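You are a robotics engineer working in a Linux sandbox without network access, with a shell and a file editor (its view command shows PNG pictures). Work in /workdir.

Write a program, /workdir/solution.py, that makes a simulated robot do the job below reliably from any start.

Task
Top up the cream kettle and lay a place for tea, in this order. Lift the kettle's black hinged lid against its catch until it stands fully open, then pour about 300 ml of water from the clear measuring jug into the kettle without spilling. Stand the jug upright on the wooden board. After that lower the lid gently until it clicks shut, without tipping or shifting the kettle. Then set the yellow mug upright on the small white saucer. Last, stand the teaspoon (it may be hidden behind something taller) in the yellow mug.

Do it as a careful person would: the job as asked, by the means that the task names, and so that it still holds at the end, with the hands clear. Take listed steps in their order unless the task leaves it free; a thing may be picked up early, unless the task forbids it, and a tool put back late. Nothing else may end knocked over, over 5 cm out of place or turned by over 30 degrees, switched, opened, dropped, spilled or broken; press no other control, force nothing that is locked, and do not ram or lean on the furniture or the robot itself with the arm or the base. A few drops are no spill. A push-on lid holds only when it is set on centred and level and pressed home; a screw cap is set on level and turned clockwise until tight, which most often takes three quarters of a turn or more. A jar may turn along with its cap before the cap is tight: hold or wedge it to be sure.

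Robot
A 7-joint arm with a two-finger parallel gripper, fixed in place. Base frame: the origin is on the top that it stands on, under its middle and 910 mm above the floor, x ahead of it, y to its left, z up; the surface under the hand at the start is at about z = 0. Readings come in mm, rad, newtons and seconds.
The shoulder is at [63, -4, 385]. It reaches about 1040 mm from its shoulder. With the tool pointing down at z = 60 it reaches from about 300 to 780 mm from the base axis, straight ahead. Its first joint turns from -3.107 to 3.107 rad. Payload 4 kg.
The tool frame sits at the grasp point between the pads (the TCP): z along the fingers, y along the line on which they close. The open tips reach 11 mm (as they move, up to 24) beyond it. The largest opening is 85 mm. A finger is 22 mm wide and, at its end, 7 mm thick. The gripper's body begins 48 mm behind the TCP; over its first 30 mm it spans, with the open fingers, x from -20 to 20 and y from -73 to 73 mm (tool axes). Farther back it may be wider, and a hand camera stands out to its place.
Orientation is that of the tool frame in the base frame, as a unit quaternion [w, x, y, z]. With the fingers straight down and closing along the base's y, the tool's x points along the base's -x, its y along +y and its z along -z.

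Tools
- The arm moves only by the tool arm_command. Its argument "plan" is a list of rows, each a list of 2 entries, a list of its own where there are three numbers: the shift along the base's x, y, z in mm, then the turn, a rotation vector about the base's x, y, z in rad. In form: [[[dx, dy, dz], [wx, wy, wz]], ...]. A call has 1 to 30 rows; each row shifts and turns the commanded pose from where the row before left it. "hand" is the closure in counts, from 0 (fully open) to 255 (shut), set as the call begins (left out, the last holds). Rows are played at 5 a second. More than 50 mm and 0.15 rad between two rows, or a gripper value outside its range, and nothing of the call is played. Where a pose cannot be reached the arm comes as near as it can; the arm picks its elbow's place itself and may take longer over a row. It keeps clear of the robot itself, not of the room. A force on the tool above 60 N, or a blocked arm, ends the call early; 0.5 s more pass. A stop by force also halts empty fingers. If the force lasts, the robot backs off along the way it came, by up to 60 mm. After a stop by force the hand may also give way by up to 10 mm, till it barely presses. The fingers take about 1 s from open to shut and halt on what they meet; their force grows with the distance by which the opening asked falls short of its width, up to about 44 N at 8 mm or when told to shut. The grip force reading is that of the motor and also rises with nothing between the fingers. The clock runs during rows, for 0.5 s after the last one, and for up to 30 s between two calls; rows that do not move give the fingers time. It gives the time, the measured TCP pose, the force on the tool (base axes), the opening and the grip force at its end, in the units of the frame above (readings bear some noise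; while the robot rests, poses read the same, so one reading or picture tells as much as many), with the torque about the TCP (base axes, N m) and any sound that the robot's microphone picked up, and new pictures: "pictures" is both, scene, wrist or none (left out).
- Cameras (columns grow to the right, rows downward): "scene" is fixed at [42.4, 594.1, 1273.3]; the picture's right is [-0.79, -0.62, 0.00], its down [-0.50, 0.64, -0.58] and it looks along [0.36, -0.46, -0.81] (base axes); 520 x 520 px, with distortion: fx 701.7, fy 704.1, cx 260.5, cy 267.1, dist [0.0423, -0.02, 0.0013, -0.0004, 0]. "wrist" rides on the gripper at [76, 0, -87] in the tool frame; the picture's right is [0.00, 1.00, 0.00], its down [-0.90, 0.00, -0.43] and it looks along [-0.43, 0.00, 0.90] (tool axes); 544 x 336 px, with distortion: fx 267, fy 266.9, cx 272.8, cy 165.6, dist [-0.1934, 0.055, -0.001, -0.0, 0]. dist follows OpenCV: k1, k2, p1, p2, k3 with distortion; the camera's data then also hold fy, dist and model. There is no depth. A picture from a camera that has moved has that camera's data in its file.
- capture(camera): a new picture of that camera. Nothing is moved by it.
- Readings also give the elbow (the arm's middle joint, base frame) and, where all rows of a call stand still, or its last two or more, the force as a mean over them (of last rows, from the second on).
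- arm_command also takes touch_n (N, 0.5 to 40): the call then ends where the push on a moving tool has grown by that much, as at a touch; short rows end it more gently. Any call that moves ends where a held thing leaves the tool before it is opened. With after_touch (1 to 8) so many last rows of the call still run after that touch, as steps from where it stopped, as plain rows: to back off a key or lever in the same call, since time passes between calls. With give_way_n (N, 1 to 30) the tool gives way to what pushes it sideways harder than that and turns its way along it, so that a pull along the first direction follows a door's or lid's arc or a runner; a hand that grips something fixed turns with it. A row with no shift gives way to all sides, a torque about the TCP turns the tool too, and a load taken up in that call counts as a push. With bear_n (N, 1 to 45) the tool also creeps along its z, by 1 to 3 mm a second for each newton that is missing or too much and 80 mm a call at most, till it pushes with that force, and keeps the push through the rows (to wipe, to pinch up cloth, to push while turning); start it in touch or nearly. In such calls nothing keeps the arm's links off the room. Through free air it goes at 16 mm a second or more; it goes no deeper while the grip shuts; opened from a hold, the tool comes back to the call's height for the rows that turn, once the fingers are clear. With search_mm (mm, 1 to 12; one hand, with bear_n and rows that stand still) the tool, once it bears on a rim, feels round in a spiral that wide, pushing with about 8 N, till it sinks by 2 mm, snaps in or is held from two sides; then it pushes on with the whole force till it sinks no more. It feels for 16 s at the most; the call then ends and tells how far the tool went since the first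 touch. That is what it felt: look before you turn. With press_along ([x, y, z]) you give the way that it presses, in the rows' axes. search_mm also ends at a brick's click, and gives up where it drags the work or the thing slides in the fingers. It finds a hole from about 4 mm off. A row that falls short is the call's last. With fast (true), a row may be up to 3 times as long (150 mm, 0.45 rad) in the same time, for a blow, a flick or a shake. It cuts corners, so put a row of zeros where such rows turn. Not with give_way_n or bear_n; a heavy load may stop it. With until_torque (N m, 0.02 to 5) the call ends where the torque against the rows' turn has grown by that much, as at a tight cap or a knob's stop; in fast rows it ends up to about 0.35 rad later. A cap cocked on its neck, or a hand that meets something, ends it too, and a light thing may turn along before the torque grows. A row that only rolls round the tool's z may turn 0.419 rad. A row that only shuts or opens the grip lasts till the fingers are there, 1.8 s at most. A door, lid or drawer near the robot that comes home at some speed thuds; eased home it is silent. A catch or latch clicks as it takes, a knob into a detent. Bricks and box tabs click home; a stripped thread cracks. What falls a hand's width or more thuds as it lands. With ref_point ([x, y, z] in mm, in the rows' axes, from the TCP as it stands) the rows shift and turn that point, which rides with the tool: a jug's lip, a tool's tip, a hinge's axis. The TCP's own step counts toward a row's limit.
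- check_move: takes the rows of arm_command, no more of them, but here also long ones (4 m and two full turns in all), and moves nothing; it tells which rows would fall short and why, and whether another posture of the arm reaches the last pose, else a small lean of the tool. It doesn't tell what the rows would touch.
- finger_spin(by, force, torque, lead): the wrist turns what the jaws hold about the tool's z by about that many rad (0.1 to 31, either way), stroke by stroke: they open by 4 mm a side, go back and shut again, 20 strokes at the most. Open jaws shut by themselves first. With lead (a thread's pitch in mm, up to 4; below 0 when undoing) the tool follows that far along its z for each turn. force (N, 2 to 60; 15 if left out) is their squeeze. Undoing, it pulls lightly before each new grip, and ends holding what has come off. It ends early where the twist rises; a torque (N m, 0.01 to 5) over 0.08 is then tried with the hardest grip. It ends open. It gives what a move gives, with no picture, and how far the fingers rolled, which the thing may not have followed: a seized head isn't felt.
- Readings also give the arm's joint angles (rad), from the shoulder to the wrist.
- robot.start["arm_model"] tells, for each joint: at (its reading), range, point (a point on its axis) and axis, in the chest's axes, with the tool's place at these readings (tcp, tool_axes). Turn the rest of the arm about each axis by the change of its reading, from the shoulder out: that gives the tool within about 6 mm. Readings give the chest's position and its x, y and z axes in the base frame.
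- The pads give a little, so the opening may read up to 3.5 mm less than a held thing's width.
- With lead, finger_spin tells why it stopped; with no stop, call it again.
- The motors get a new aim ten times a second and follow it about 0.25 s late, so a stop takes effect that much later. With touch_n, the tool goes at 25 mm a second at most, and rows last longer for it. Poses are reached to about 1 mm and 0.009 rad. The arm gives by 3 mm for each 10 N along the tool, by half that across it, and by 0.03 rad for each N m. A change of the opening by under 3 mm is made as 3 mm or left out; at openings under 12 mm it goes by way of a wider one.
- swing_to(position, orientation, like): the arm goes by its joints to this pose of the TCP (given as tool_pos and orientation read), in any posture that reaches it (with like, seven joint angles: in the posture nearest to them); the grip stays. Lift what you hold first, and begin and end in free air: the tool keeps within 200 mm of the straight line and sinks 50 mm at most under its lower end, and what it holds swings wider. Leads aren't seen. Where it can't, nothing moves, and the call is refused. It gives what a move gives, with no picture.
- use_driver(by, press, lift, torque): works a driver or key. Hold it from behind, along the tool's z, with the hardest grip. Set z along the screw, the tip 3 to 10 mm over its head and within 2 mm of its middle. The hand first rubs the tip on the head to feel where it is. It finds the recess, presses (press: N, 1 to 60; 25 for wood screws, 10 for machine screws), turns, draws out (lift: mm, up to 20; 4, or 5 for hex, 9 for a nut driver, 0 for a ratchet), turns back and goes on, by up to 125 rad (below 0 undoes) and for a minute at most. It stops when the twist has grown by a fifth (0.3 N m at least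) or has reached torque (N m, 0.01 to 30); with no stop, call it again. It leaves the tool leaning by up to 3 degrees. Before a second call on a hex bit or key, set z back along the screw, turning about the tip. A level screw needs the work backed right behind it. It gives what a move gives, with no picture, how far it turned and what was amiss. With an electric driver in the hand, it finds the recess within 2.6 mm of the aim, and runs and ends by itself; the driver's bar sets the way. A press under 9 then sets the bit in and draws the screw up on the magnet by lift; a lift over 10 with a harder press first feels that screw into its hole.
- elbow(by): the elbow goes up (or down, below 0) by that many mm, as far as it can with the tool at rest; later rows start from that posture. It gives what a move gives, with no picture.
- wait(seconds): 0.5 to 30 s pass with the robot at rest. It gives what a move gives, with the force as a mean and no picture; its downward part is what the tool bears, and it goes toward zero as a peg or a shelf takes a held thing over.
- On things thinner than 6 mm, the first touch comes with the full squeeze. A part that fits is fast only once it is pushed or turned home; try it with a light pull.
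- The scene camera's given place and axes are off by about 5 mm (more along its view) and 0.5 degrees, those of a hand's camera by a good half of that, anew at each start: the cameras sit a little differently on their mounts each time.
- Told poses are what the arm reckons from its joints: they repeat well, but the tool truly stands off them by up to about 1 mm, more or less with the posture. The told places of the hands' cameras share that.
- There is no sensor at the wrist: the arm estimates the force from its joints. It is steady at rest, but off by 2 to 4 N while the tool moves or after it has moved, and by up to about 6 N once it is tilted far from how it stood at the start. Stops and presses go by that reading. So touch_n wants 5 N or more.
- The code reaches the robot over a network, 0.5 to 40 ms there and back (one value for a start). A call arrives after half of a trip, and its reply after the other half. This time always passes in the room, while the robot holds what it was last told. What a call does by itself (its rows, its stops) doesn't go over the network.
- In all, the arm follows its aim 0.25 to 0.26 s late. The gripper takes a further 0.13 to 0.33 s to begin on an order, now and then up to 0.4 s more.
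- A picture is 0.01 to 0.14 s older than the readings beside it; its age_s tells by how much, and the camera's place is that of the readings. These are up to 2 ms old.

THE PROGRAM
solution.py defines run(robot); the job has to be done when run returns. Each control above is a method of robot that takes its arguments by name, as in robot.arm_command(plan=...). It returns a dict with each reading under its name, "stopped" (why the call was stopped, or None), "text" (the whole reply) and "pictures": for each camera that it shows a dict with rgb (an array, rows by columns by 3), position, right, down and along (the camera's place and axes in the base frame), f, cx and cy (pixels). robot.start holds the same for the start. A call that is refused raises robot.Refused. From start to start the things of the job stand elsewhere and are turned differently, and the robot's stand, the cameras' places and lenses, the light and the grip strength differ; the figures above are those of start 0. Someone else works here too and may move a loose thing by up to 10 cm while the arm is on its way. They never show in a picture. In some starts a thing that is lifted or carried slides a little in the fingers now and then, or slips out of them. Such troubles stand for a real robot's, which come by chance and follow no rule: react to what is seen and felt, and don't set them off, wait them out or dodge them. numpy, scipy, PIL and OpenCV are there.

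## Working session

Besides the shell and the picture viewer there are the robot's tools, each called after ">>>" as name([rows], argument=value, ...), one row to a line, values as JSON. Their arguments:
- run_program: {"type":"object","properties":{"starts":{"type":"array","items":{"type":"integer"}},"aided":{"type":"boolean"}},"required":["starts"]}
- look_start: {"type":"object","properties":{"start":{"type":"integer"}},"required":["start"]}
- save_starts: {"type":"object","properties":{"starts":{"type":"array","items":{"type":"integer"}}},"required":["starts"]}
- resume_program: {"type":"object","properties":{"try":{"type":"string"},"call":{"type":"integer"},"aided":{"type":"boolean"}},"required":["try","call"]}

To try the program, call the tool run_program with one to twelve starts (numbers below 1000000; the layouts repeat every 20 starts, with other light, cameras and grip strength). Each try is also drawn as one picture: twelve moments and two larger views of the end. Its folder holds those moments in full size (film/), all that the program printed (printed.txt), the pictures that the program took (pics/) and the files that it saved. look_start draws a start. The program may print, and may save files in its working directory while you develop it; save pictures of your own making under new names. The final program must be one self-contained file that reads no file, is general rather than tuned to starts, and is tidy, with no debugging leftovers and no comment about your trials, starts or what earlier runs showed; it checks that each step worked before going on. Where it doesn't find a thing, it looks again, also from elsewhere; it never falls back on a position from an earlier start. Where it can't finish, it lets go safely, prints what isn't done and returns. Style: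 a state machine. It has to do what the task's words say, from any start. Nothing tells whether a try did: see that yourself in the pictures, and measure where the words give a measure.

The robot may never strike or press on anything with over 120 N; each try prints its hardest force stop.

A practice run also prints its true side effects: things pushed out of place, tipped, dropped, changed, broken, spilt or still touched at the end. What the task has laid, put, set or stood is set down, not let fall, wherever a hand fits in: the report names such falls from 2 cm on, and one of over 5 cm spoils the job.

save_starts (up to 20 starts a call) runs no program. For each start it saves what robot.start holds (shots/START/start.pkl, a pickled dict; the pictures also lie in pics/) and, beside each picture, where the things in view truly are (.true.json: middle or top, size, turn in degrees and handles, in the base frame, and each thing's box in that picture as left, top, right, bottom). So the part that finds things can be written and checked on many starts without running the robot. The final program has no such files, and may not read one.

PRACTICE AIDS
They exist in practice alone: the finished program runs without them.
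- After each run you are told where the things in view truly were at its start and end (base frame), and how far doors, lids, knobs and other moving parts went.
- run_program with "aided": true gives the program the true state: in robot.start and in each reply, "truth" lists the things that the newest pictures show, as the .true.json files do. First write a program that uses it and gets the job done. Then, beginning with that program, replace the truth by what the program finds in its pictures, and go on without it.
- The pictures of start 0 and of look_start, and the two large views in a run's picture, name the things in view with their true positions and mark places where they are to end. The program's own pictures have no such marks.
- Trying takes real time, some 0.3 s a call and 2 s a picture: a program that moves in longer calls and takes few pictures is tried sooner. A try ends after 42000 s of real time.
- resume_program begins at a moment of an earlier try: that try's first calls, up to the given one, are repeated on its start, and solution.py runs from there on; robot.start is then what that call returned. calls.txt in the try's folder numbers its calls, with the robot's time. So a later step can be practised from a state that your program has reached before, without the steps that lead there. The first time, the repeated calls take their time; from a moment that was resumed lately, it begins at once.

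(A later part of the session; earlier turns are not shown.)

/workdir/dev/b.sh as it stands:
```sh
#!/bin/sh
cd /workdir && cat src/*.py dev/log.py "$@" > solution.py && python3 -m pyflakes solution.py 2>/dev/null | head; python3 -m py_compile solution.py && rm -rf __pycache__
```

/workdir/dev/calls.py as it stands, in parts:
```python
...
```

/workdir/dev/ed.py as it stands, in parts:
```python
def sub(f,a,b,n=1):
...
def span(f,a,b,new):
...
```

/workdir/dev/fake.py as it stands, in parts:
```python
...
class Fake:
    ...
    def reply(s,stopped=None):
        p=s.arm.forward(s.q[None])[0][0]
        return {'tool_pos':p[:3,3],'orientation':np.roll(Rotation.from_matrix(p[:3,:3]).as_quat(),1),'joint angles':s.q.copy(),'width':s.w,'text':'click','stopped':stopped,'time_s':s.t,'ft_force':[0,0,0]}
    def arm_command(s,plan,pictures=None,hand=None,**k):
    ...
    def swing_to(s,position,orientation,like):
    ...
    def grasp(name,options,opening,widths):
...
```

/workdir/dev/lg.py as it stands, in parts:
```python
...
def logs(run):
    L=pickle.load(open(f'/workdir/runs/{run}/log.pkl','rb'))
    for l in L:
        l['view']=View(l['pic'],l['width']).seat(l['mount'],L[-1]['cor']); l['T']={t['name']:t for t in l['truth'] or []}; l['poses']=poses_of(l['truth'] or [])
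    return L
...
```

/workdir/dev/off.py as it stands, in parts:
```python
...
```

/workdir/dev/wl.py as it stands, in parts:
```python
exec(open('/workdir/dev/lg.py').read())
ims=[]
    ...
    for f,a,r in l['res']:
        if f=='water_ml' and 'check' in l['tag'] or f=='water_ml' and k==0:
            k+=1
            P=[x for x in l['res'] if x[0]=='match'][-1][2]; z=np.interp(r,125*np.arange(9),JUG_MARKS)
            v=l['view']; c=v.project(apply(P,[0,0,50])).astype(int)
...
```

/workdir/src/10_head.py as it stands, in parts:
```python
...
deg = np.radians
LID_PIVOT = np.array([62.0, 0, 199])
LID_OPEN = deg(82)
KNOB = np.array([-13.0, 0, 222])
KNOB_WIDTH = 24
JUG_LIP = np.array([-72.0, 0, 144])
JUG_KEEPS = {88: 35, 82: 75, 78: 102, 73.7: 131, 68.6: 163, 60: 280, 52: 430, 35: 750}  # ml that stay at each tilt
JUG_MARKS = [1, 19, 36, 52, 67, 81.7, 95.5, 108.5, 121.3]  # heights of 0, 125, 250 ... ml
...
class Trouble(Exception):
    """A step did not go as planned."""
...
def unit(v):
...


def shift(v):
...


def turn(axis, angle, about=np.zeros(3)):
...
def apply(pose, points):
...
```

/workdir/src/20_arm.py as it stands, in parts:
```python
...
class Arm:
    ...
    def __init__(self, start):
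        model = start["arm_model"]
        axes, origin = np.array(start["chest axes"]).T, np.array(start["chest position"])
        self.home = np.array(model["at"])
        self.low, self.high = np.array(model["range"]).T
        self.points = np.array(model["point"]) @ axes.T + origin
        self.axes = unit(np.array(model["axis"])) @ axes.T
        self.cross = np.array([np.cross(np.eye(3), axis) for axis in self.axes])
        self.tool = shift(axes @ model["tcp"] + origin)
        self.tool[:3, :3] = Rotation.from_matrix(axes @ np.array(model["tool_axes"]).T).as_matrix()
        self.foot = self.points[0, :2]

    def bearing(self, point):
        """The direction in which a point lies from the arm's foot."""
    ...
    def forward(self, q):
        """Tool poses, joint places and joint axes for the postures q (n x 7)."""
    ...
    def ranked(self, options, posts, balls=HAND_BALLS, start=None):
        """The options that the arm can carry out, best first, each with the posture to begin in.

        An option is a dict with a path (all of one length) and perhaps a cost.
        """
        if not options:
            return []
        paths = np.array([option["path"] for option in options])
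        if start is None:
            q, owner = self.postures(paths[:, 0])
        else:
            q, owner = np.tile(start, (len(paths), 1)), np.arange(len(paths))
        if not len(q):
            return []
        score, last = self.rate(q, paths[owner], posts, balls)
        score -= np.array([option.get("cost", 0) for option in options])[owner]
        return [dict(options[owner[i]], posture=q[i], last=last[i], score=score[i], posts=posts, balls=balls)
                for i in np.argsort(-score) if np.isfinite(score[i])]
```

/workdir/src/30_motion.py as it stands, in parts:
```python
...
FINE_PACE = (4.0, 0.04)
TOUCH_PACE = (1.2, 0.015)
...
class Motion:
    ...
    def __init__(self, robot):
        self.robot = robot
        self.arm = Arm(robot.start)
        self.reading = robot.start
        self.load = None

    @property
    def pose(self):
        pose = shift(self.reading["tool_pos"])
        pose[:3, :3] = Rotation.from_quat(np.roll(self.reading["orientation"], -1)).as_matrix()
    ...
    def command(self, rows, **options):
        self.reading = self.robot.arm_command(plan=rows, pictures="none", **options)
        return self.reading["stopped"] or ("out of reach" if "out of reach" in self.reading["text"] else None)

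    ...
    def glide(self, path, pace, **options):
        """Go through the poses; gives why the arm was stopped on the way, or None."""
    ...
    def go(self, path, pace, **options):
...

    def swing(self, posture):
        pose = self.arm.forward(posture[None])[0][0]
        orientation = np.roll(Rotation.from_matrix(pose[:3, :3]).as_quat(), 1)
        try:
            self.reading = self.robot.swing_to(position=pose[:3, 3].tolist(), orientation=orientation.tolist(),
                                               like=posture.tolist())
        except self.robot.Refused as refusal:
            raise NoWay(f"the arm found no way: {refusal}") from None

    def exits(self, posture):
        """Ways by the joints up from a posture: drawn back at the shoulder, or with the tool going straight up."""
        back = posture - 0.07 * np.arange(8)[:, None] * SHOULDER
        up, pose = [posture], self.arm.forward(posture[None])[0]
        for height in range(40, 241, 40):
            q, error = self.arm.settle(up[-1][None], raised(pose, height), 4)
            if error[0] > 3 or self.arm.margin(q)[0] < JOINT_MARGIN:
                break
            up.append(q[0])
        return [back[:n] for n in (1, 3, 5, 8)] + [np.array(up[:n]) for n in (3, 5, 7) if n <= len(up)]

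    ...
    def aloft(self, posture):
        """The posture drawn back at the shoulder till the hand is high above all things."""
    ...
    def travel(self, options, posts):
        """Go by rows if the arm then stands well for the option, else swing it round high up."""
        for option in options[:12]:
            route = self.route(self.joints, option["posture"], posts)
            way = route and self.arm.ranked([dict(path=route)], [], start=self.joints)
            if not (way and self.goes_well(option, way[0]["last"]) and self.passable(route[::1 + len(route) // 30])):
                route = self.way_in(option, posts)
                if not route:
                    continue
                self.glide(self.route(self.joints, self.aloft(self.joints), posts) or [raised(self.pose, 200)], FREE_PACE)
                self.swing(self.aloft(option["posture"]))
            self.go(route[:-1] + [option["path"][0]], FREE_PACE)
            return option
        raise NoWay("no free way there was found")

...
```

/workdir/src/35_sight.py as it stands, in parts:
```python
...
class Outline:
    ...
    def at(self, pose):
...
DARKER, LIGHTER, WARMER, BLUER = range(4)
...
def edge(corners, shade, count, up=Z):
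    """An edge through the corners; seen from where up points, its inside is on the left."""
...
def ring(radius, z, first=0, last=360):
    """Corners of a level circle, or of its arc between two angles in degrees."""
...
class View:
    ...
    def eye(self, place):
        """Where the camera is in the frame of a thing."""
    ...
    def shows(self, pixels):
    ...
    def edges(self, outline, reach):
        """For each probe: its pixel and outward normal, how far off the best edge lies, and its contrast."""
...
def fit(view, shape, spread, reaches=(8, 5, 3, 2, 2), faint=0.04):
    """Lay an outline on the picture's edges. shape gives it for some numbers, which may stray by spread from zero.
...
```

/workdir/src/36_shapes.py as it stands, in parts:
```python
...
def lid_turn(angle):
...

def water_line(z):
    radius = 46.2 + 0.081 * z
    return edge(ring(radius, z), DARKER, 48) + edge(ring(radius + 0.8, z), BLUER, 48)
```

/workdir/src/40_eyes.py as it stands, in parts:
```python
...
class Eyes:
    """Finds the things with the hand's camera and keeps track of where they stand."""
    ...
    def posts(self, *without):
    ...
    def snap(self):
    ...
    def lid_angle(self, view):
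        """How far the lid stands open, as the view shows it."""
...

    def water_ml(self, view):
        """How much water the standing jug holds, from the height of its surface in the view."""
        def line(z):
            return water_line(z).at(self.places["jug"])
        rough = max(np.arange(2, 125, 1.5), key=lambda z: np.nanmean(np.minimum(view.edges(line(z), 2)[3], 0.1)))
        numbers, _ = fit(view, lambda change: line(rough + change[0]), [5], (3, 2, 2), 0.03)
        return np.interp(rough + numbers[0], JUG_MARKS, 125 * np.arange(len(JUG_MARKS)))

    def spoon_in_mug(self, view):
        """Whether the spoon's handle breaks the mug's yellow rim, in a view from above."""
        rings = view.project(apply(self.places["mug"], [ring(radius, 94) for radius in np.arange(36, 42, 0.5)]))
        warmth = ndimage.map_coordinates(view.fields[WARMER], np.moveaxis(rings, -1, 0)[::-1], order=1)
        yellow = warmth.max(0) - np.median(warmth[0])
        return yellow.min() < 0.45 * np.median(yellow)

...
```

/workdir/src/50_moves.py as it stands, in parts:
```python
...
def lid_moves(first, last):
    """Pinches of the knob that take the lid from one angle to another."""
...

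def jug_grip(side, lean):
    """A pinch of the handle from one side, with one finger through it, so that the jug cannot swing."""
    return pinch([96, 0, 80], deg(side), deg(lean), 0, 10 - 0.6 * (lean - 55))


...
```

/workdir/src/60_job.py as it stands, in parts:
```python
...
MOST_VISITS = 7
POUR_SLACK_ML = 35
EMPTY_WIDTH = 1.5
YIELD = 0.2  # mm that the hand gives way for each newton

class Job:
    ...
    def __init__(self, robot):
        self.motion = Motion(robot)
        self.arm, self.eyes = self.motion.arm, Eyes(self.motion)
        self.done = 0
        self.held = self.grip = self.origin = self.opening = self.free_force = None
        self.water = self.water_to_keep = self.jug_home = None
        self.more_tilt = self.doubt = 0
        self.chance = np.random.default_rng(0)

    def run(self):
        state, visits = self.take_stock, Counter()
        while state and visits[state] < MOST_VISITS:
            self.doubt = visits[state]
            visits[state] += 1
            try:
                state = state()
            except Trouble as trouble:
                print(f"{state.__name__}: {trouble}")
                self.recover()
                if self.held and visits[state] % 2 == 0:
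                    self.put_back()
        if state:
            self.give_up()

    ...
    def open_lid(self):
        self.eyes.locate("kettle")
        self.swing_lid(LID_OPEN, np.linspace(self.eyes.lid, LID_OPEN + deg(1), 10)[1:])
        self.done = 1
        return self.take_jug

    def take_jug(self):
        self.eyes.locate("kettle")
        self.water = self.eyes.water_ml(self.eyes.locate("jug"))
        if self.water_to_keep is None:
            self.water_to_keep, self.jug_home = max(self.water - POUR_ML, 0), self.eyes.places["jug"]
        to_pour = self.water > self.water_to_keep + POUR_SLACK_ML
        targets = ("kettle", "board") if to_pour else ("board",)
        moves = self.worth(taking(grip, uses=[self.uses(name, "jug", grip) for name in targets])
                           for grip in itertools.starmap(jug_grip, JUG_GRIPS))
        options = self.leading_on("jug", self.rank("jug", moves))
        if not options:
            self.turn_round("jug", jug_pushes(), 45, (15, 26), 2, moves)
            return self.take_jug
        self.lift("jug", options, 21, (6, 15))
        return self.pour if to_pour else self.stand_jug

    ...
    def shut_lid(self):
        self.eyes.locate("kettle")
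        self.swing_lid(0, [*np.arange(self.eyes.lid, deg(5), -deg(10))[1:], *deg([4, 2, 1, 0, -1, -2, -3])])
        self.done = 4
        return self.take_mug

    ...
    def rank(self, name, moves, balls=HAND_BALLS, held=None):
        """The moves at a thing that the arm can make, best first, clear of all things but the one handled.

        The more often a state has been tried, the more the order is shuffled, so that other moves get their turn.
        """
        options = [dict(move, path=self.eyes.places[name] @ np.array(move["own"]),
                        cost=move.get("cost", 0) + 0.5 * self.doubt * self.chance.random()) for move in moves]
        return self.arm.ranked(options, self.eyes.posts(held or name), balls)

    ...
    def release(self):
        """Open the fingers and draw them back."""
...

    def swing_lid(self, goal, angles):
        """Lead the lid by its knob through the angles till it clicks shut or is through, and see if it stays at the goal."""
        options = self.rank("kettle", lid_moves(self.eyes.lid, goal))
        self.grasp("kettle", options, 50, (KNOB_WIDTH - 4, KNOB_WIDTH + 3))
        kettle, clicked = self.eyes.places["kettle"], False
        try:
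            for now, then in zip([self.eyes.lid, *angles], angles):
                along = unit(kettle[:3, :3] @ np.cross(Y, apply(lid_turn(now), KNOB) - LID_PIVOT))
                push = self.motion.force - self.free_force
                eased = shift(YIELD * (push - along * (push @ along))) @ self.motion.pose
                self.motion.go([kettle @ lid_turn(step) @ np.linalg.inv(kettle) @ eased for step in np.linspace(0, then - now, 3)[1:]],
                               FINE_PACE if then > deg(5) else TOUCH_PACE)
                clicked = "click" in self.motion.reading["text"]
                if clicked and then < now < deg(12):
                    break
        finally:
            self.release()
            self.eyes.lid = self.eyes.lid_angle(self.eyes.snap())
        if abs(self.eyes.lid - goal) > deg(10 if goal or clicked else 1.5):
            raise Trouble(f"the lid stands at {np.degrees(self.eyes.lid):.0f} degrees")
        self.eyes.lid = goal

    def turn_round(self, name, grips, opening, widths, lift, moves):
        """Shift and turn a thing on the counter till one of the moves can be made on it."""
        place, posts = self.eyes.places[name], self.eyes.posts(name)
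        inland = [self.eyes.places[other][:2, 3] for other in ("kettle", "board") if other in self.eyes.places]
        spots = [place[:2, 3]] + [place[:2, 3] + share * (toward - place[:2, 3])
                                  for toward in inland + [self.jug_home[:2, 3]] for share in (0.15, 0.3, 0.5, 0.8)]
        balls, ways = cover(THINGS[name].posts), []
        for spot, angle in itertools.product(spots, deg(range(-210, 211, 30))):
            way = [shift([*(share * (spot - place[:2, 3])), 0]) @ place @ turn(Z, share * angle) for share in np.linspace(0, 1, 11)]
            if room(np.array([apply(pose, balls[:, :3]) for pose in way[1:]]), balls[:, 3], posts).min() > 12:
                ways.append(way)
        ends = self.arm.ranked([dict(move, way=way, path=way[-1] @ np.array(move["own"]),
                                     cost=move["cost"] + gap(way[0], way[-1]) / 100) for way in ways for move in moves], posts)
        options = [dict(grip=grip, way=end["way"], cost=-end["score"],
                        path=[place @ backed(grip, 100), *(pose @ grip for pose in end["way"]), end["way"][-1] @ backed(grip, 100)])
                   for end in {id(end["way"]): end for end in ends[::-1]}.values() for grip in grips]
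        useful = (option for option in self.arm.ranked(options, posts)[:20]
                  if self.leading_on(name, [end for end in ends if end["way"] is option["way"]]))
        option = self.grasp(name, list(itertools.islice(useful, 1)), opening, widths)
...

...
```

```bash
cd /workdir; cat > /tmp/e.py <<'EOF'
exec(open('dev/ed.py').read())
span('H','JUG_KEEPS =','BOARD_Z','''JUG_KEEPS = {84: 5, 81: 25, 74: 73, 68.6: 115, 64: 165, 60: 240, 52: 410, 35: 750}  # ml that stay at each tilt
JUG_HOLDS = {8: 0, 11.5: 25, 15.7: 51, 19.7: 73, 53: 383, 67: 500, 95.5: 750}  # ml under each height of the surface
''')
# water line
span('S','def water_line(z):',None,'''def water_line(z, eye):
    """The far edge of the water's surface in the jug."""
    radius, away = 46.2 + 0.081 * z, np.degrees(np.arctan2(-eye[1], -eye[0]))
    return (edge(ring(radius, z, away - 95, away + 95), DARKER, 32)
            + edge(ring(radius + 0.8, z, away - 95, away + 95), BLUER, 32))


''')
span('E','    def water_ml(self, view):','    def spoon_in_mug','''    def water_ml(self, view):
        """How much water the standing jug holds, from the height of its surface in the view; 0 if none shows."""
        def line(z):
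            return water_line(z, view.eye(self.places["jug"])).at(self.places["jug"])

        def share(z):
            _, _, offset, contrast = view.edges(line(z), 2)
            return np.mean((contrast > 0.04) & (np.abs(offset) < 1))
        rough = max(range(8, 90), key=share)
        z = rough + fit(view, lambda change: line(rough + change[0]), [5], (3, 2, 2))[0][0]
        return np.interp(z, list(JUG_HOLDS), list(JUG_HOLDS.values())) if share(z) > 0.5 else 0

''')
# shuffling in the arm's ranking
sub('A','''        self.foot = self.points[0, :2]
''','''        self.foot = self.points[0, :2]
        self.doubt, self.chance = 0, np.random.default_rng(0)
''')
sub('A','''        An option is a dict with a path (all of one length) and perhaps a cost.
''','''        An option is a dict with a path (all of one length) and perhaps a cost. The more doubt
        there is after failed attempts, the more the order is shuffled, so that other options get their turn.
''')
sub('A','''        score -= np.array([option.get("cost", 0) for option in options])[owner]
''','''        score -= np.array([option.get("cost", 0) for option in options])[owner] + self.doubt * self.chance.random(len(q))
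''')
sub('J','''        self.more_tilt = self.doubt = 0
        self.chance = np.random.default_rng(0)
''','''        self.more_tilt = 0
''')
sub('J','self.doubt = visits[state]','self.arm.doubt = 0.6 * visits[state]')
span('J','        """The moves at a thing that the arm can make','        return self.arm.ranked(options, self.eyes.posts(held','''        """The moves at a thing that the arm can make, best first, clear of all things but the one handled."""
        options = [dict(move, path=self.eyes.places[name] @ np.array(move["own"])) for move in moves]
''')
# swing with halving
span('O','    def swing(self, posture):','    def exits','''    def swing(self, posture, halvings=2):
        """Go by the joints to a posture high up, in shorter legs if the robot finds no way at once; gives whether it did."""
        pose = self.arm.forward(posture[None])[0][0]
        orientation = np.roll(Rotation.from_matrix(pose[:3, :3]).as_quat(), 1)
        try:
            self.reading = self.robot.swing_to(position=pose[:3, 3].tolist(), orientation=orientation.tolist(),
                                               like=posture.tolist())
            return True
        except self.robot.Refused:
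            legs = self.aloft((self.joints + posture) / 2), posture
            return halvings > 0 and all(self.swing(leg, halvings - 1) for leg in legs)

''')
sub('O','''                self.swing(self.aloft(option["posture"]))
''','''                if not self.swing(self.aloft(option["posture"])):
                    continue
''')
sub('O','''        self.load = None

    @property
    def pose''','''        self.load = None
        self.clicked = False

    @property
    def pose''')
sub('O','''        return self.reading["stopped"] or (''','''        self.clicked |= "click" in self.reading["text"]
        return self.reading["stopped"] or (''')
# lid
sub('J','self.swing_lid(LID_OPEN, np.linspace(self.eyes.lid, LID_OPEN + deg(1), 10)[1:])','self.swing_lid(LID_OPEN, LID_OPEN + deg(1))')
sub('J','self.swing_lid(0, [*np.arange(self.eyes.lid, deg(5), -deg(10))[1:], *deg([4, 2, 1, 0, -1, -2, -3])])','self.swing_lid(0, min(self.eyes.lid, deg(7)))')
span('J','    def swing_lid(self, goal, angles):','    def turn_round','''    def swing_lid(self, goal, last):
        """Lead the lid by its knob to the last angle, press it home if it is to shut, and see that it stays at the goal."""
        self.grasp("kettle", self.rank("kettle", lid_moves(self.eyes.lid, goal)), 50, (KNOB_WIDTH - 4, KNOB_WIDTH + 3))
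        kettle = self.eyes.places["kettle"]
        angles = np.linspace(self.eyes.lid, last, 2 + int(abs(last - self.eyes.lid) / deg(10)))
        try:
            for now, then in zip(angles, angles[1:]):
                along, push = kettle[:3, :3] @ knob_way(now), self.motion.force - self.free_force
                eased = np.linalg.inv(kettle) @ shift(YIELD * (push - along * (push @ along))) @ self.motion.pose
                self.motion.clicked = False
                self.motion.go([kettle @ lid_turn(share * (then - now)) @ eased for share in (0.5, 1)], FINE_PACE)
            if not goal:
                self.press_home(-kettle[:3, :3] @ knob_way(last / 2))
        finally:
            self.release()
            self.eyes.lid = self.eyes.lid_angle(self.eyes.snap())
        if abs(self.eyes.lid - goal) > deg(10 if goal or self.motion.clicked else 1.5):
            raise Trouble(f"the lid stands at {np.degrees(self.eyes.lid):.0f} degrees")
        self.eyes.lid = goal

    def press_home(self, way):
        """Press slowly along the way, harder each time, till a click is heard."""
        for force in PRESSES:
            if self.motion.clicked:
                return
            more = force + (self.motion.force - self.free_force) @ way
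            self.motion.glide([shift(25 * way) @ self.motion.pose], TOUCH_PACE, touch_n=float(np.clip(more, 5, 40)))

''')
sub('J','YIELD = 0.2','PRESSES = (10, 17, 25, 33, 42)  # newtons\nYIELD = 0.2')
sub('M','def jug_grip(side, lean):','''def knob_way(angle):
    """The direction in which the knob moves as the lid opens."""
    return unit(np.cross(Y, apply(lid_turn(angle), KNOB) - LID_PIVOT))


def jug_grip(side, lean):''')
# water logic
sub('J','''        if self.water_to_keep is None:
''','''        if self.water_to_keep is None:
            if not self.water:
                raise Trouble("no water shows in the jug")
''')
sub('J','POUR_SLACK_ML = 35','POUR_SLACK_ML = 40')
EOF
python3 /tmp/e.py; sed -i 's/JUG_MARKS/JUG_HOLDS/' dev/wl.py
cat > /tmp/w.py <<'EOF'
exec(open('/workdir/dev/lg.py').read())
import os
for run in sorted(os.listdir('/workdir/runs')):
    if not os.path.exists(f'/workdir/runs/{run}/calls.pkl') or run<'013': continue
    out=[]
    for l in logs(run):
        for f,a,r in l['res']:
            if f=='water_ml':
                P=[x for x in l['res'] if x[0]=='match'][-1][2]
                e=Eyes.__new__(Eyes); e.places={'jug':P}
                v=l['view']
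                def share(z):
                    _,_,o,c=v.edges(water_line(z,v.eye(P)).at(P),2); return np.mean((c>.04)&(abs(o)<1))
                out.append((round(r),round(float(e.water_ml(v))),round(float(max(share(z) for z in np.arange(8,90,.5))),2)))
    print(run,out)
EOF
python3 /tmp/w.py; dev/b.sh
```

```text
013_start12 []
013_start4 [(375, 374, 0.77), (163, 116, 0.84), (163, 116, 0.81), (155, 105, 0.84), (154, 104, 0.86), (149, 97, 0.83), (152, 101, 0.88), (144, 91, 0.84), (148, 99, 0.81), (144, 93, 0.84), (144, 91, 0.84), (145, 93, 0.84), (144, 90, 0.89), (143, 91, 0.84)]
014_start12 []
015_start0 [(397, 397, 0.92), (394, 393, 0.92), (400, 401, 0.83), (134, 78, 0.84), (134, 78, 0.86), (116, 62, 0.84)]
015_start12 [(381, 379, 0.78), (130, 73, 0.78), (130, 73, 0.83), (102, 51, 0.77)]
016_start21 [(386, 385, 0.92), (384, 381, 0.95), (420, 0, 0.23), (416, 0, 0.16), (1000, 0, 0.19), (787, 0, 0.17), (426, 0, 0.17), (420, 0, 0.19), (1000, 0, 0.2), (1000, 0, 0.17), (1000, 0, 0.17)]
016_start23 [(385, 384, 0.8), (385, 384, 0.81), (554, 0, 0.23), (82, 0, 0.22), (55, 0, 0.22)]
016_start27 [(386, 385, 0.94)]
016_start31 [(380, 379, 0.7), (381, 380, 0.7), (41, 0, 0.33)]
```

```bash
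cd /workdir; export OMP_NUM_THREADS=1 OPENBLAS_NUM_THREADS=1; sed -i "s/'text':'click'/'text':'click'/" dev/fake.py; timeout 400 python3 dev/fake.py 0 4 | cut -c1-200
```

```text
0 done 6 t382 cpu18 sw4 bottle kettle3.9 jug10.2 jug5.8 kettle3.8 mug7.0 spoon12.0 spoon7.6 
1 done 6 t381 cpu18 sw5 bottle kettle3.2 jug11.9 jug7.3 kettle3.7 mug7.6 spoon12.0 spoon7.8 
2 done 6 t315 cpu10 sw3 bottle kettle2.7 jug6.4 kettle3.9 mug7.6 spoon7.2 
3 done 6 t389 cpu17 sw5 bottle kettle3.0 jug10.7 jug6.3 kettle3.6 mug7.6 spoon12.1 spoon8.0 
```

>>> run_program(starts=[47,51,41,43], aided=false)

```text
start 47: the program ran to its end; ended at 491 s after 230 calls; force stops 0; side effects: none; picture: runs/017_start47/film.png
truly, at the start (base frame, mm): kettle lid middle [609.0, 23.0, 199.0], turned to -0.0 degrees (shut 0.0, open 82.0); measuring jug middle [335.0, 167.0, 73.0], turned 57.0 degrees; kettle middle [610.0, 51.0, 98.0], turned 90.0 degrees; board top [380.0, -80.0, 14.0], turned 0.0 degrees; mug middle [630.0, -245.0, 48.0], turned 96.0 degrees; saucer top [800.0, -180.0, 6.0], turned 0.0 degrees; teaspoon middle [696.0, 253.0, 7.0], turned 124.0 degrees; mug yellow top [632.0, -263.0, 7.0], turned 96.0 degrees; dish soap cap middle [193.0, -224.0, 183.0], turned -110.0 degrees
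truly, at the end (base frame, mm): kettle lid middle [610.0, 23.0, 199.0], turned to -0.0 degrees (shut 0.0, open 82.0); measuring jug middle [395.0, -77.0, 87.0], turned 16.0 degrees; kettle middle [610.0, 51.0, 98.0], turned 90.0 degrees; mug middle [797.0, -165.0, 54.0], turned 107.0 degrees; saucer top [800.0, -180.0, 6.0], turned 0.0 degrees; teaspoon middle [818.0, -178.0, 74.0], turned -163.0 degrees; mug yellow top [802.0, -182.0, 13.0], turned 107.0 degrees; saucer middle [800.0, -180.0, 10.0], turned 0.0 degrees; cereal bowl middle [800.0, -360.0, 34.0], turned 0.0 degrees; kettle base middle [862.0, 20.0, 12.0], turned 0.0 degrees; kettle switch middle [707.0, 76.0, 22.0], turned to 0.0 degrees (shut 0.0, open 14.0); ramekin middle [615.0, -430.0, 23.0], turned 0.0 degrees; dish rack middle [1150.0, -260.0, 63.0], turned 0.0 degrees; kettle base cord middle [906.0, 196.0, 6.0]
truly, parts that move: kettle lid turns from 0 (shut) to 82 (open) degrees: -0 at the start, -0 to 82 on the way, -0 at the end; kettle switch turns from 0 (shut) to 14 (open) degrees: -0 at the start, -0 to -0 on the way, 0 at the end; tap lever turns from 0 (shut) to 40 (open) degrees: 0 at the start, 0 to 0 on the way, 0 at the end; tap temperature dial turns from 0 (shut) to 60 (open) degrees: 0 at the start, 0 to 0 on the way, 0 at the end
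take_mug: the mug is no longer where it was
done 6 t 490.5 ml [382, 385, 67] lid [82.0, 1.4]

start 51: the program ran to its end; ended at 451 s after 191 calls; force stops 0; side effects: none; picture: runs/017_start51/film.png
truly, at the start (base frame, mm): kettle lid middle [473.0, 365.0, 199.0], turned to -0.0 degrees (shut 0.0, open 82.0); measuring jug middle [244.0, 417.0, 73.0], turned -108.0 degrees; kettle middle [495.0, 348.0, 98.0], turned -37.0 degrees; board top [411.0, 117.0, 14.0], turned 134.0 degrees; mug middle [763.0, 123.0, 48.0], turned 166.0 degrees; saucer top [799.0, 332.0, 6.0], turned 45.0 degrees; teaspoon middle [404.0, 554.0, 7.0], turned -141.0 degrees; mug yellow top [781.0, 119.0, 7.0], turned 166.0 degrees
truly, at the end (base frame, mm): kettle lid middle [513.0, 335.0, 256.0], turned to 81.8 degrees (shut 0.0, open 82.0); measuring jug middle [229.0, 424.0, 73.0], turned -132.0 degrees; kettle middle [496.0, 348.0, 98.0], turned -37.0 degrees; board top [411.0, 117.0, 14.0], turned 134.0 degrees; mug middle [763.0, 123.0, 48.0], turned 166.0 degrees; saucer top [799.0, 332.0, 6.0], turned 45.0 degrees; teaspoon middle [404.0, 554.0, 7.0], turned -141.0 degrees; mug yellow top [781.0, 119.0, 7.0], turned 166.0 degrees; kettle switch middle [457.0, 256.0, 22.0], turned to 0.0 degrees (shut 0.0, open 14.0); wooden board middle [411.0, 117.0, 7.0], turned 134.0 degrees
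truly, parts that move: kettle lid turns from 0 (shut) to 82 (open) degrees: -0 at the start, -0 to 82 on the way, 81.8 at the end; tap lever turns from 0 (shut) to 40 (open) degrees: 0 at the start, 0 to 0 on the way, 0 at the end; tap temperature dial turns from 0 (shut) to 60 (open) degrees: 0 at the start, 0 to 0 on the way, 0 at the end; tap spout turns from 0 (shut) to -55 (open) degrees: 0 at the start, 0 to 0 on the way, 0 at the end; kettle switch turns from 0 (shut) to 14 (open) degrees: -0 at the start, -0 to -0 on the way, 0 at the end
stand_jug: the arm was stopped: stopped in row 17: the force on the tool changed by as much as was asked; the commanded pose now lies on the row's line, as far along as the tool got
stand_jug: the arm was stopped: stopped in row 17: the force on the tool changed by as much as was asked; the commanded pose now lies on the row's line, as far along as the tool got
stand_jug: no way to carry it was found
stand_jug: no way to carry it was found
Not done: stand the jug on the board, shut the lid, set the mug on the saucer, stand the spoon in the mug
done 2 t 450.7 ml [391, 389, 65, 65, 64] lid [77.9]

start 41: the program ran to its end; ended at 461 s after 213 calls; force stops 0; side effects: none; picture: runs/017_start41/film.png
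truly, at the start (base frame, mm): kettle lid middle [687.0, 100.0, 199.0], turned to -0.0 degrees (shut 0.0, open 82.0); measuring jug middle [368.0, 208.0, 73.0], turned 126.0 degrees; kettle middle [694.0, 73.0, 98.0], turned -75.0 degrees; board top [430.0, -80.0, 14.0], turned 0.0 degrees; mug middle [707.0, -194.0, 48.0], turned 83.0 degrees; saucer top [850.0, -180.0, 6.0], turned 0.0 degrees; teaspoon middle [669.0, 308.0, 7.0], turned -142.0 degrees; dish soap cap middle [243.0, -224.0, 183.0], turned -110.0 degrees; dish soap bottle middle [243.0, -224.0, 95.0], turned -110.0 degrees; tap spout middle [2.0, -312.0, 310.0], turned to 0.0 degrees (shut 0.0, open -55.0)
truly, at the end (base frame, mm): kettle lid middle [687.0, 99.0, 199.0], turned to -0.0 degrees (shut 0.0, open 82.0); measuring jug middle [445.0, -76.0, 87.0], turned 31.0 degrees; kettle middle [694.0, 72.0, 98.0], turned -75.0 degrees; mug middle [854.0, -166.0, 54.0], turned 76.0 degrees; saucer top [850.0, -180.0, 6.0], turned 0.0 degrees; teaspoon middle [865.0, -176.0, 74.0], turned -149.0 degrees; mug yellow top [850.0, -183.0, 13.0], turned 76.0 degrees; saucer middle [850.0, -180.0, 10.0], turned 0.0 degrees; cereal bowl middle [850.0, -360.0, 34.0], turned 0.0 degrees; kettle base middle [912.0, 20.0, 12.0], turned 0.0 degrees; kettle switch middle [607.0, 23.0, 22.0], turned to 0.0 degrees (shut 0.0, open 14.0); ramekin middle [665.0, -430.0, 23.0], turned 0.0 degrees; dish rack middle [1200.0, -260.0, 63.0], turned 0.0 degrees; kettle base cord middle [956.0, 196.0, 6.0]
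truly, parts that move: kettle lid turns from 0 (shut) to 82 (open) degrees: -0 at the start, -0 to 82 on the way, -0 at the end; tap spout turns from 0 (shut) to -55 (open) degrees: 0 at the start, 0 to 0 on the way, 0 at the end; kettle switch turns from 0 (shut) to 14 (open) degrees: -0 at the start, -0 to -0 on the way, 0 at the end; tap lever turns from 0 (shut) to 40 (open) degrees: 0 at the start, 0 to 0 on the way, 0 at the end; tap temperature dial turns from 0 (shut) to 60 (open) degrees: 0 at the start, 0 to 0 on the way, 0 at the end
done 6 t 460.9 ml [406, 404, 124] lid [78.1, 0.8]

start 43: the program ran to its end; ended at 472 s after 213 calls; force stops 0; side effects: none; picture: runs/017_start43/film.png
truly, at the start (base frame, mm): kettle lid middle [630.0, -30.0, 199.0], turned to -0.0 degrees (shut 0.0, open 82.0); measuring jug middle [444.0, 75.0, 73.0], turned -97.0 degrees; kettle middle [630.0, -58.0, 98.0], turned -89.0 degrees; board top [380.0, -130.0, 14.0], turned 0.0 degrees; mug middle [639.0, -371.0, 48.0], turned -169.0 degrees; saucer top [800.0, -230.0, 6.0], turned 0.0 degrees; teaspoon middle [583.0, 218.0, 7.0], turned 12.0 degrees; kettle switch middle [534.0, -85.0, 22.0], turned to -0.0 degrees (shut 0.0, open 14.0); dish soap cap middle [193.0, -274.0, 183.0], turned -110.0 degrees; wooden board middle [380.0, -130.0, 7.0], turned 0.0 degrees
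truly, at the end (base frame, mm): kettle lid middle [631.0, -31.0, 199.0], turned to -0.0 degrees (shut 0.0, open 82.0); measuring jug middle [396.0, -128.0, 87.0], turned 13.0 degrees; kettle middle [631.0, -59.0, 98.0], turned -89.0 degrees; mug middle [785.0, -235.0, 54.0], turned -164.0 degrees; saucer top [800.0, -230.0, 6.0], turned 0.0 degrees; teaspoon middle [819.0, -230.0, 74.0], turned -178.0 degrees; mug yellow top [802.0, -230.0, 13.0], turned -164.0 degrees; saucer middle [800.0, -230.0, 10.0], turned 0.0 degrees; cereal bowl middle [800.0, -410.0, 34.0], turned 0.0 degrees; kettle base middle [862.0, -30.0, 12.0], turned 0.0 degrees; kettle switch middle [535.0, -85.0, 22.0], turned to 0.0 degrees (shut 0.0, open 14.0); ramekin middle [615.0, -480.0, 23.0], turned 0.0 degrees; dish rack middle [1150.0, -310.0, 63.0], turned 0.0 degrees
truly, parts that move: kettle lid turns from 0 (shut) to 82 (open) degrees: -0 at the start, -0 to 82 on the way, -0 at the end; kettle switch turns from 0 (shut) to 14 (open) degrees: -0 at the start, -0 to -0 on the way, 0 at the end; tap temperature dial turns from 0 (shut) to 60 (open) degrees: 0 at the start, 0 to 0 on the way, 0 at the end; tap lever turns from 0 (shut) to 40 (open) degrees: 0 at the start, 0 to 0 on the way, 0 at the end
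done 6 t 472.1 ml [414, 405, 119] lid [79.3, 0.6]
```

```bash
cd /workdir; python3 dev/calls.py 017_start51 'stand_jug|put_back|recover|give_up' | cut -c1-200 | head -60
```

```text
103 stand_jug/set_down:board/bring:board/carry a 28 t220 [436, 212, 305] F [-3.0, 0.1, -2.2] w 9.6 21  
105 stand_jug/set_down:board/lower a 17 t228 [437, 213, 124] F [-2.9, 0.4, 0.0] w 9.6 20 stopped in row 17: the force on the tool changed by as much as was ask 
106 recover a 14 t232 [437, 212, 290] F [-2.5, -0.2, -3.7] w 9.6 21  
109 stand_jug/set_down:board/bring:board/carry a 16 t236 [437, 213, 306] F [-3.4, 1.1, -3.2] w 9.6 21  
111 stand_jug/set_down:board/lower a 17 t244 [435, 212, 122] F [-2.8, 0.9, 1.1] w 9.6 20 stopped in row 17: the force on the tool changed by as much as was ask 
112 recover a 14 t248 [434, 213, 288] F [-2.8, 1.1, -3.0] w 9.6 21  
114 put_back/carry a 30 t255 [320, 461, 493] F [-3.2, 1.1, -3.7] w 9.6 21  
115 put_back/carry a 18 t259 [179, 362, 292] F [-3.8, 1.3, -2.5] w 9.6 21  
116 put_back/lower a 17 t267 [180, 363, 107] F [-2.5, 0.2, 2.6] w 9.6 21 stopped in row 17: the force on the tool changed by as much as was ask 
117 put_back a 27 t268 [180, 363, 107] F [-2.9, 1.2, 0.6] w 9.6 20 stopped in row 3: the force on the tool changed by as much as was aske 
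118 put_back/release/open_to a 3 t270 [180, 363, 106] F [-3.4, 0.6, -1.8] w 21.1 0  
119 put_back/release a 9 t272 [243, 297, 148] F [-2.9, 0.8, -0.8] w 21.1 0  
120 put_back/release/open_to a 3 t274 [242, 297, 148] F [-3.0, 0.8, -0.6] w 84.7 0  
137 recover a 1 t311 [184, 361, 307] F [-1.6, 0.9, -3.9] w 10.1 21  
139 put_back/carry a 16 t315 [182, 362, 301] F [-2.1, 2.2, -2.3] w 10.1 21  
140 put_back/lower a 17 t323 [183, 362, 102] F [-2.1, 0.6, -2.6] w 10.1 21  
141 put_back/lower a 17 t326 [182, 362, 91] F [-2.6, 0.9, -1.6] w 9.6 21 stopped in row 13: the force on the tool changed by as much as was ask 
142 put_back/lower/release/open_to a 3 t328 [182, 362, 91] F [-3.4, 1.8, 0.7] w 21.1 0  
143 put_back/lower/release a 9 t330 [238, 300, 145] F [-2.8, 1.5, 0.3] w 21.1 0  
144 put_back/lower/release/open_to a 3 t332 [238, 300, 145] F [-2.3, 1.6, 0.6] w 85.2 0  
160 recover a 1 t359 [181, 360, 306] F [-3.2, 0.5, -1.6] w 10.1 21  
162 put_back/carry a 16 t363 [181, 362, 296] F [-2.2, 0.5, -2.2] w 10.1 20  
163 put_back/lower a 17 t371 [180, 363, 96] F [-2.1, 0.2, -2.8] w 10.1 21  
164 put_back/lower a 16 t374 [182, 361, 88] F [-2.4, 1.1, -0.6] w 10.1 21 stopped in row 11: the force on the tool changed by as much as was ask 
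165 put_back/lower/release/open_to a 3 t375 [181, 361, 89] F [-3.0, 0.4, 0.7] w 20.9 0  
166 put_back/lower/release a 9 t378 [239, 303, 145] F [-2.1, 1.5, 0.3] w 21.1 0  
167 put_back/lower/release/open_to a 3 t380 [240, 303, 145] F [-2.0, 1.5, 0.5] w 85.2 0  
186 give_up/put_back/carry a 16 t433 [178, 361, 293] F [-1.8, 1.2, -1.8] w 9.6 21  
187 give_up/put_back/lower a 17 t441 [178, 361, 95] F [-3.2, 1.3, -1.1] w 9.6 21  
188 give_up/put_back/lower a 17 t445 [178, 360, 85] F [-2.2, -0.7, 1.7] w 9.6 20 stopped in row 15: the force on the tool changed by as much as was ask 
189 give_up/put_back/lower/release/open_to a 3 t446 [178, 361, 84] F [-1.3, -1.0, 1.6] w 20.9 0  
190 give_up/put_back/lower/release a 9 t449 [240, 301, 134] F [-2.8, 0.9, -0.1] w 21.1 0  
191 give_up/put_back/lower/release/open_to a 3 t451 [240, 301, 134] F [-2.8, 1.2, 0.3] w 85.2 0  
```

View /workdir/runs/017_start51/film.png

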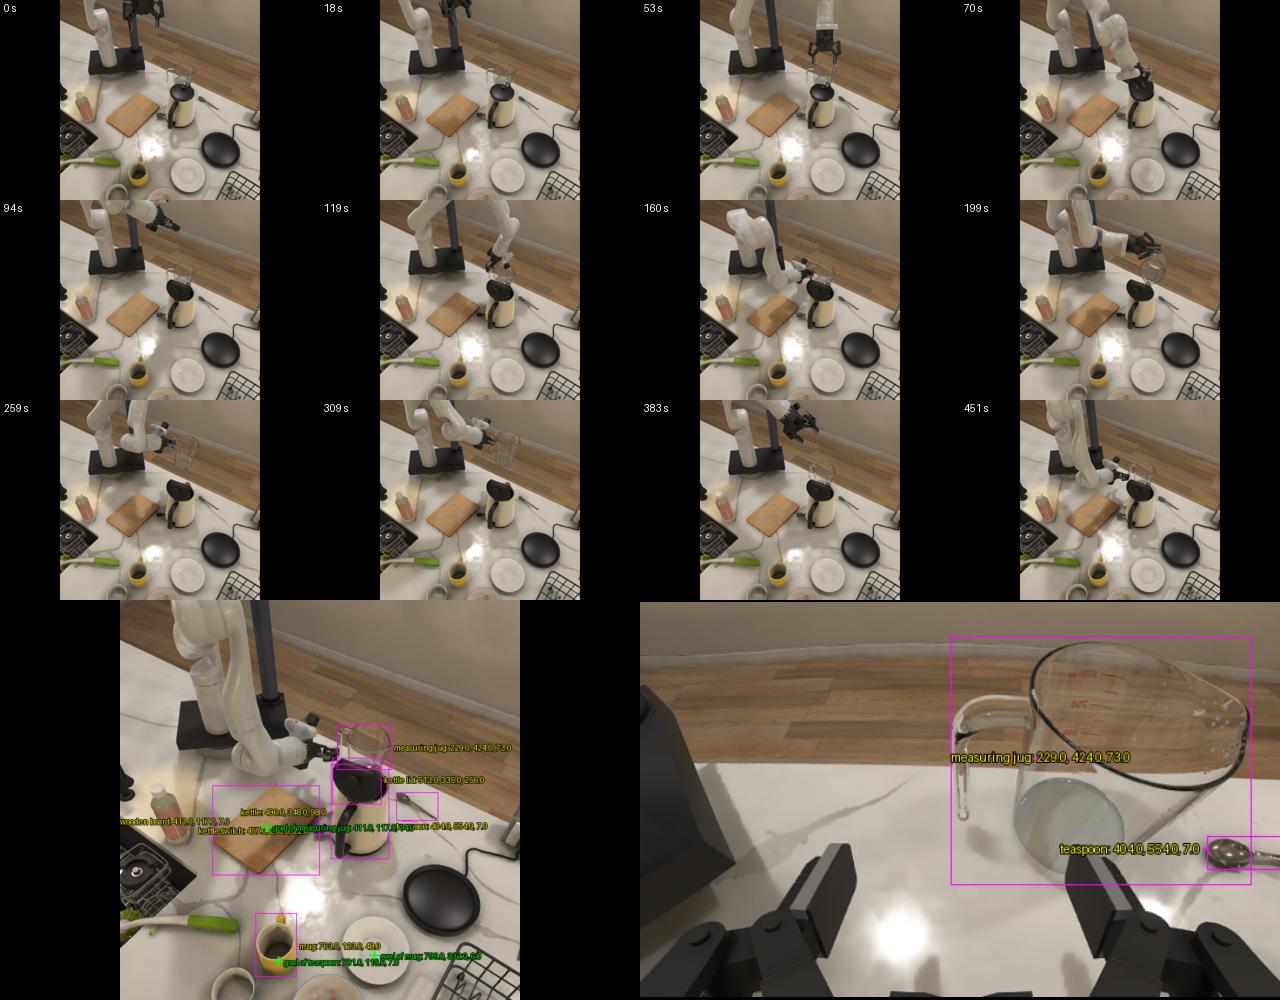

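```bash
cd /workdir; python3 dev/calls.py 017_start51 60 102 | cut -c1-170; python3 dev/lg.py 'grip_on' 3 017_start51 | cut -c1-200
```

```text
60 take_jug/turn_round:jug/grasp:jug/open_to a 3 t114 [222, 344, 115] F [-0.1, 1.8, 0.0] w 22.1 21  
61 take_jug/turn_round:jug a 12 t117 [181, 368, 115] F [-3.2, 0.6, 1.8] w 22.1 21  
62 take_jug/turn_round:jug/release/open_to a 3 t119 [182, 368, 115] F [-2.1, 1.1, -0.1] w 44.9 0  
63 take_jug/turn_round:jug/release a 9 t121 [208, 391, 209] F [-1.7, 0.4, 0.8] w 44.9 0  
64 take_jug/turn_round:jug/release/open_to a 3 t123 [207, 391, 209] F [-1.3, 0.4, -0.5] w 84.7 0  
66 take_jug/locate:kettle/look/view_from/travel a 8 t126 [440, 354, 416] F [-1.5, 1.7, -1.2] w 84.7 0  
69 take_jug/locate:jug/look/view_from/travel a 30 t132 [309, 335, 472] F [-1.6, 2.4, -0.6] w 84.7 0  
70 take_jug/locate:jug/look/view_from/travel a 6 t134 [308, 335, 231] F [-1.1, 1.1, 0.9] w 84.7 0  
72 take_jug/lift:jug/grasp:jug/travel a 9 t138 [340, 341, 435] F [-2.9, 2.2, -0.6] w 84.7 0  
73 take_jug/lift:jug/grasp:jug/travel/swing s 0 t150 [359, 314, 420] F [-3.0, 1.8, 0.2] w 84.7 0  
74 take_jug/lift:jug/grasp:jug/travel a 12 t153 [245, 295, 124] F [-4.3, 2.1, -0.2] w 84.7 0  
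76 take_jug/lift:jug/grasp:jug/open_to a 3 t156 [245, 295, 124] F [-4.2, 2.0, 0.0] w 21.6 0  
77 take_jug/lift:jug/grasp:jug a 9 t160 [178, 362, 82] F [-3.1, 0.2, 0.6] w 21.6 0  
78 take_jug/lift:jug/grasp:jug/open_to a 3 t162 [178, 363, 83] F [-1.2, 3.5, 0.2] w 10.1 21  
79 take_jug/lift:jug a 3 t163 [177, 362, 92] F [-2.8, 2.0, -3.3] w 9.6 21  
80 take_jug/lift:jug a 17 t167 [180, 362, 292] F [-2.4, 1.1, -5.5] w 10.1 21  
83 g:kettle/recheck:kettle/peek/view_from/carry a 30 t174 [564, 212, 326] F [-3.9, 1.6, -7.0] w 10.1 21  
84 g:kettle/recheck:kettle/peek/view_from/carry a 2 t175 [585, 189, 301] F [-3.5, 1.7, -5.5] w 10.1 20  
87 pour/bring:kettle/carry a 30 t182 [351, 494, 333] F [-2.3, 2.2, -5.8] w 10.1 21  
88 pour/bring:kettle/carry a 2 t183 [324, 476, 323] F [-1.7, 0.2, -5.9] w 10.1 21  
90 pour/tip a 21 t188 [329, 471, 344] F [-3.1, 1.2, -5.9] w 9.6 21  
92 pour/tip a 30 t194 [346, 460, 348] F [-3.0, 2.4, -3.6] w 9.6 21  
93 pour/tip a 21 t199 [362, 447, 361] F [-4.3, 0.6, -4.0] w 9.6 21  
95 pour/tip a 9 t202 [368, 442, 366] F [-3.1, 1.4, -3.0] w 9.6 21  
96 pour/rest w 0 t205 [367, 443, 366] F [-3.3, 1.4, -2.7] w 9.6 21  
98 pour/tip a 13 t208 [327, 473, 345] F [-2.3, 1.4, -2.6] w 9.6 21  
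100 pour/tip a 21 t213 [323, 476, 322] F [-3.0, -1.1, -2.8] w 9.6 21  
017_start51 81 grip_on jug [ 0. -0.  0. -0.  0.  0.] {} est [236. 421. 284.] 0.1
017_start51 89 grip_on jug [ 0. -0.  0. -0.  0.  0.] {} est [391. 431. 314.] 0.3
017_start51 91 grip_on jug [ 0. -0.  0. -0.  0.  0.] {} est [371. 445. 278.] 46.7
017_start51 94 grip_on jug [ 0. -0.  0. -0.  0.  0.] {} est [383. 436. 283.] 68.4
017_start51 97 grip_on jug [ 0. -0.  0. -0.  0.  0.] {} est [384. 436. 286.] 72.1
017_start51 99 grip_on jug [ 0. -0.  0. -0.  0.  0.] {} est [370. 446. 280.] 45.4
017_start51 101 grip_on jug [ 0. -0.  0. -0.  0.  0.] {} est [391. 431. 314.] 0.1
017_start51 104 grip_on jug [ 0. -0.  0. -0.  0.  0.] {} est [418. 134. 297.] 0.2
017_start51 107 grip_on jug [ 0. -0.  0. -0.  0.  0.] {} est [418. 134. 280.] 0.5
017_start51 110 grip_on jug [ 0. -0.  0. -0.  0.  0.] {} est [418. 135. 297.] 0.3
017_start51 136 grip_on jug [ 1.   4.  -5.   1.5 -0.6 -0.8] {} est [240. 421. 279.] 1.6
017_start51 159 grip_on jug [ 0.3  4.3 -0.8  1.2 -0.2 -1.1] {} est [236. 422. 282.] 1.1
```

```bash
cd /workdir; python3 dev/lg.py '81|89|97|104|110|136' 2 017_start51 >/dev/null
```

```text
(no output)
```

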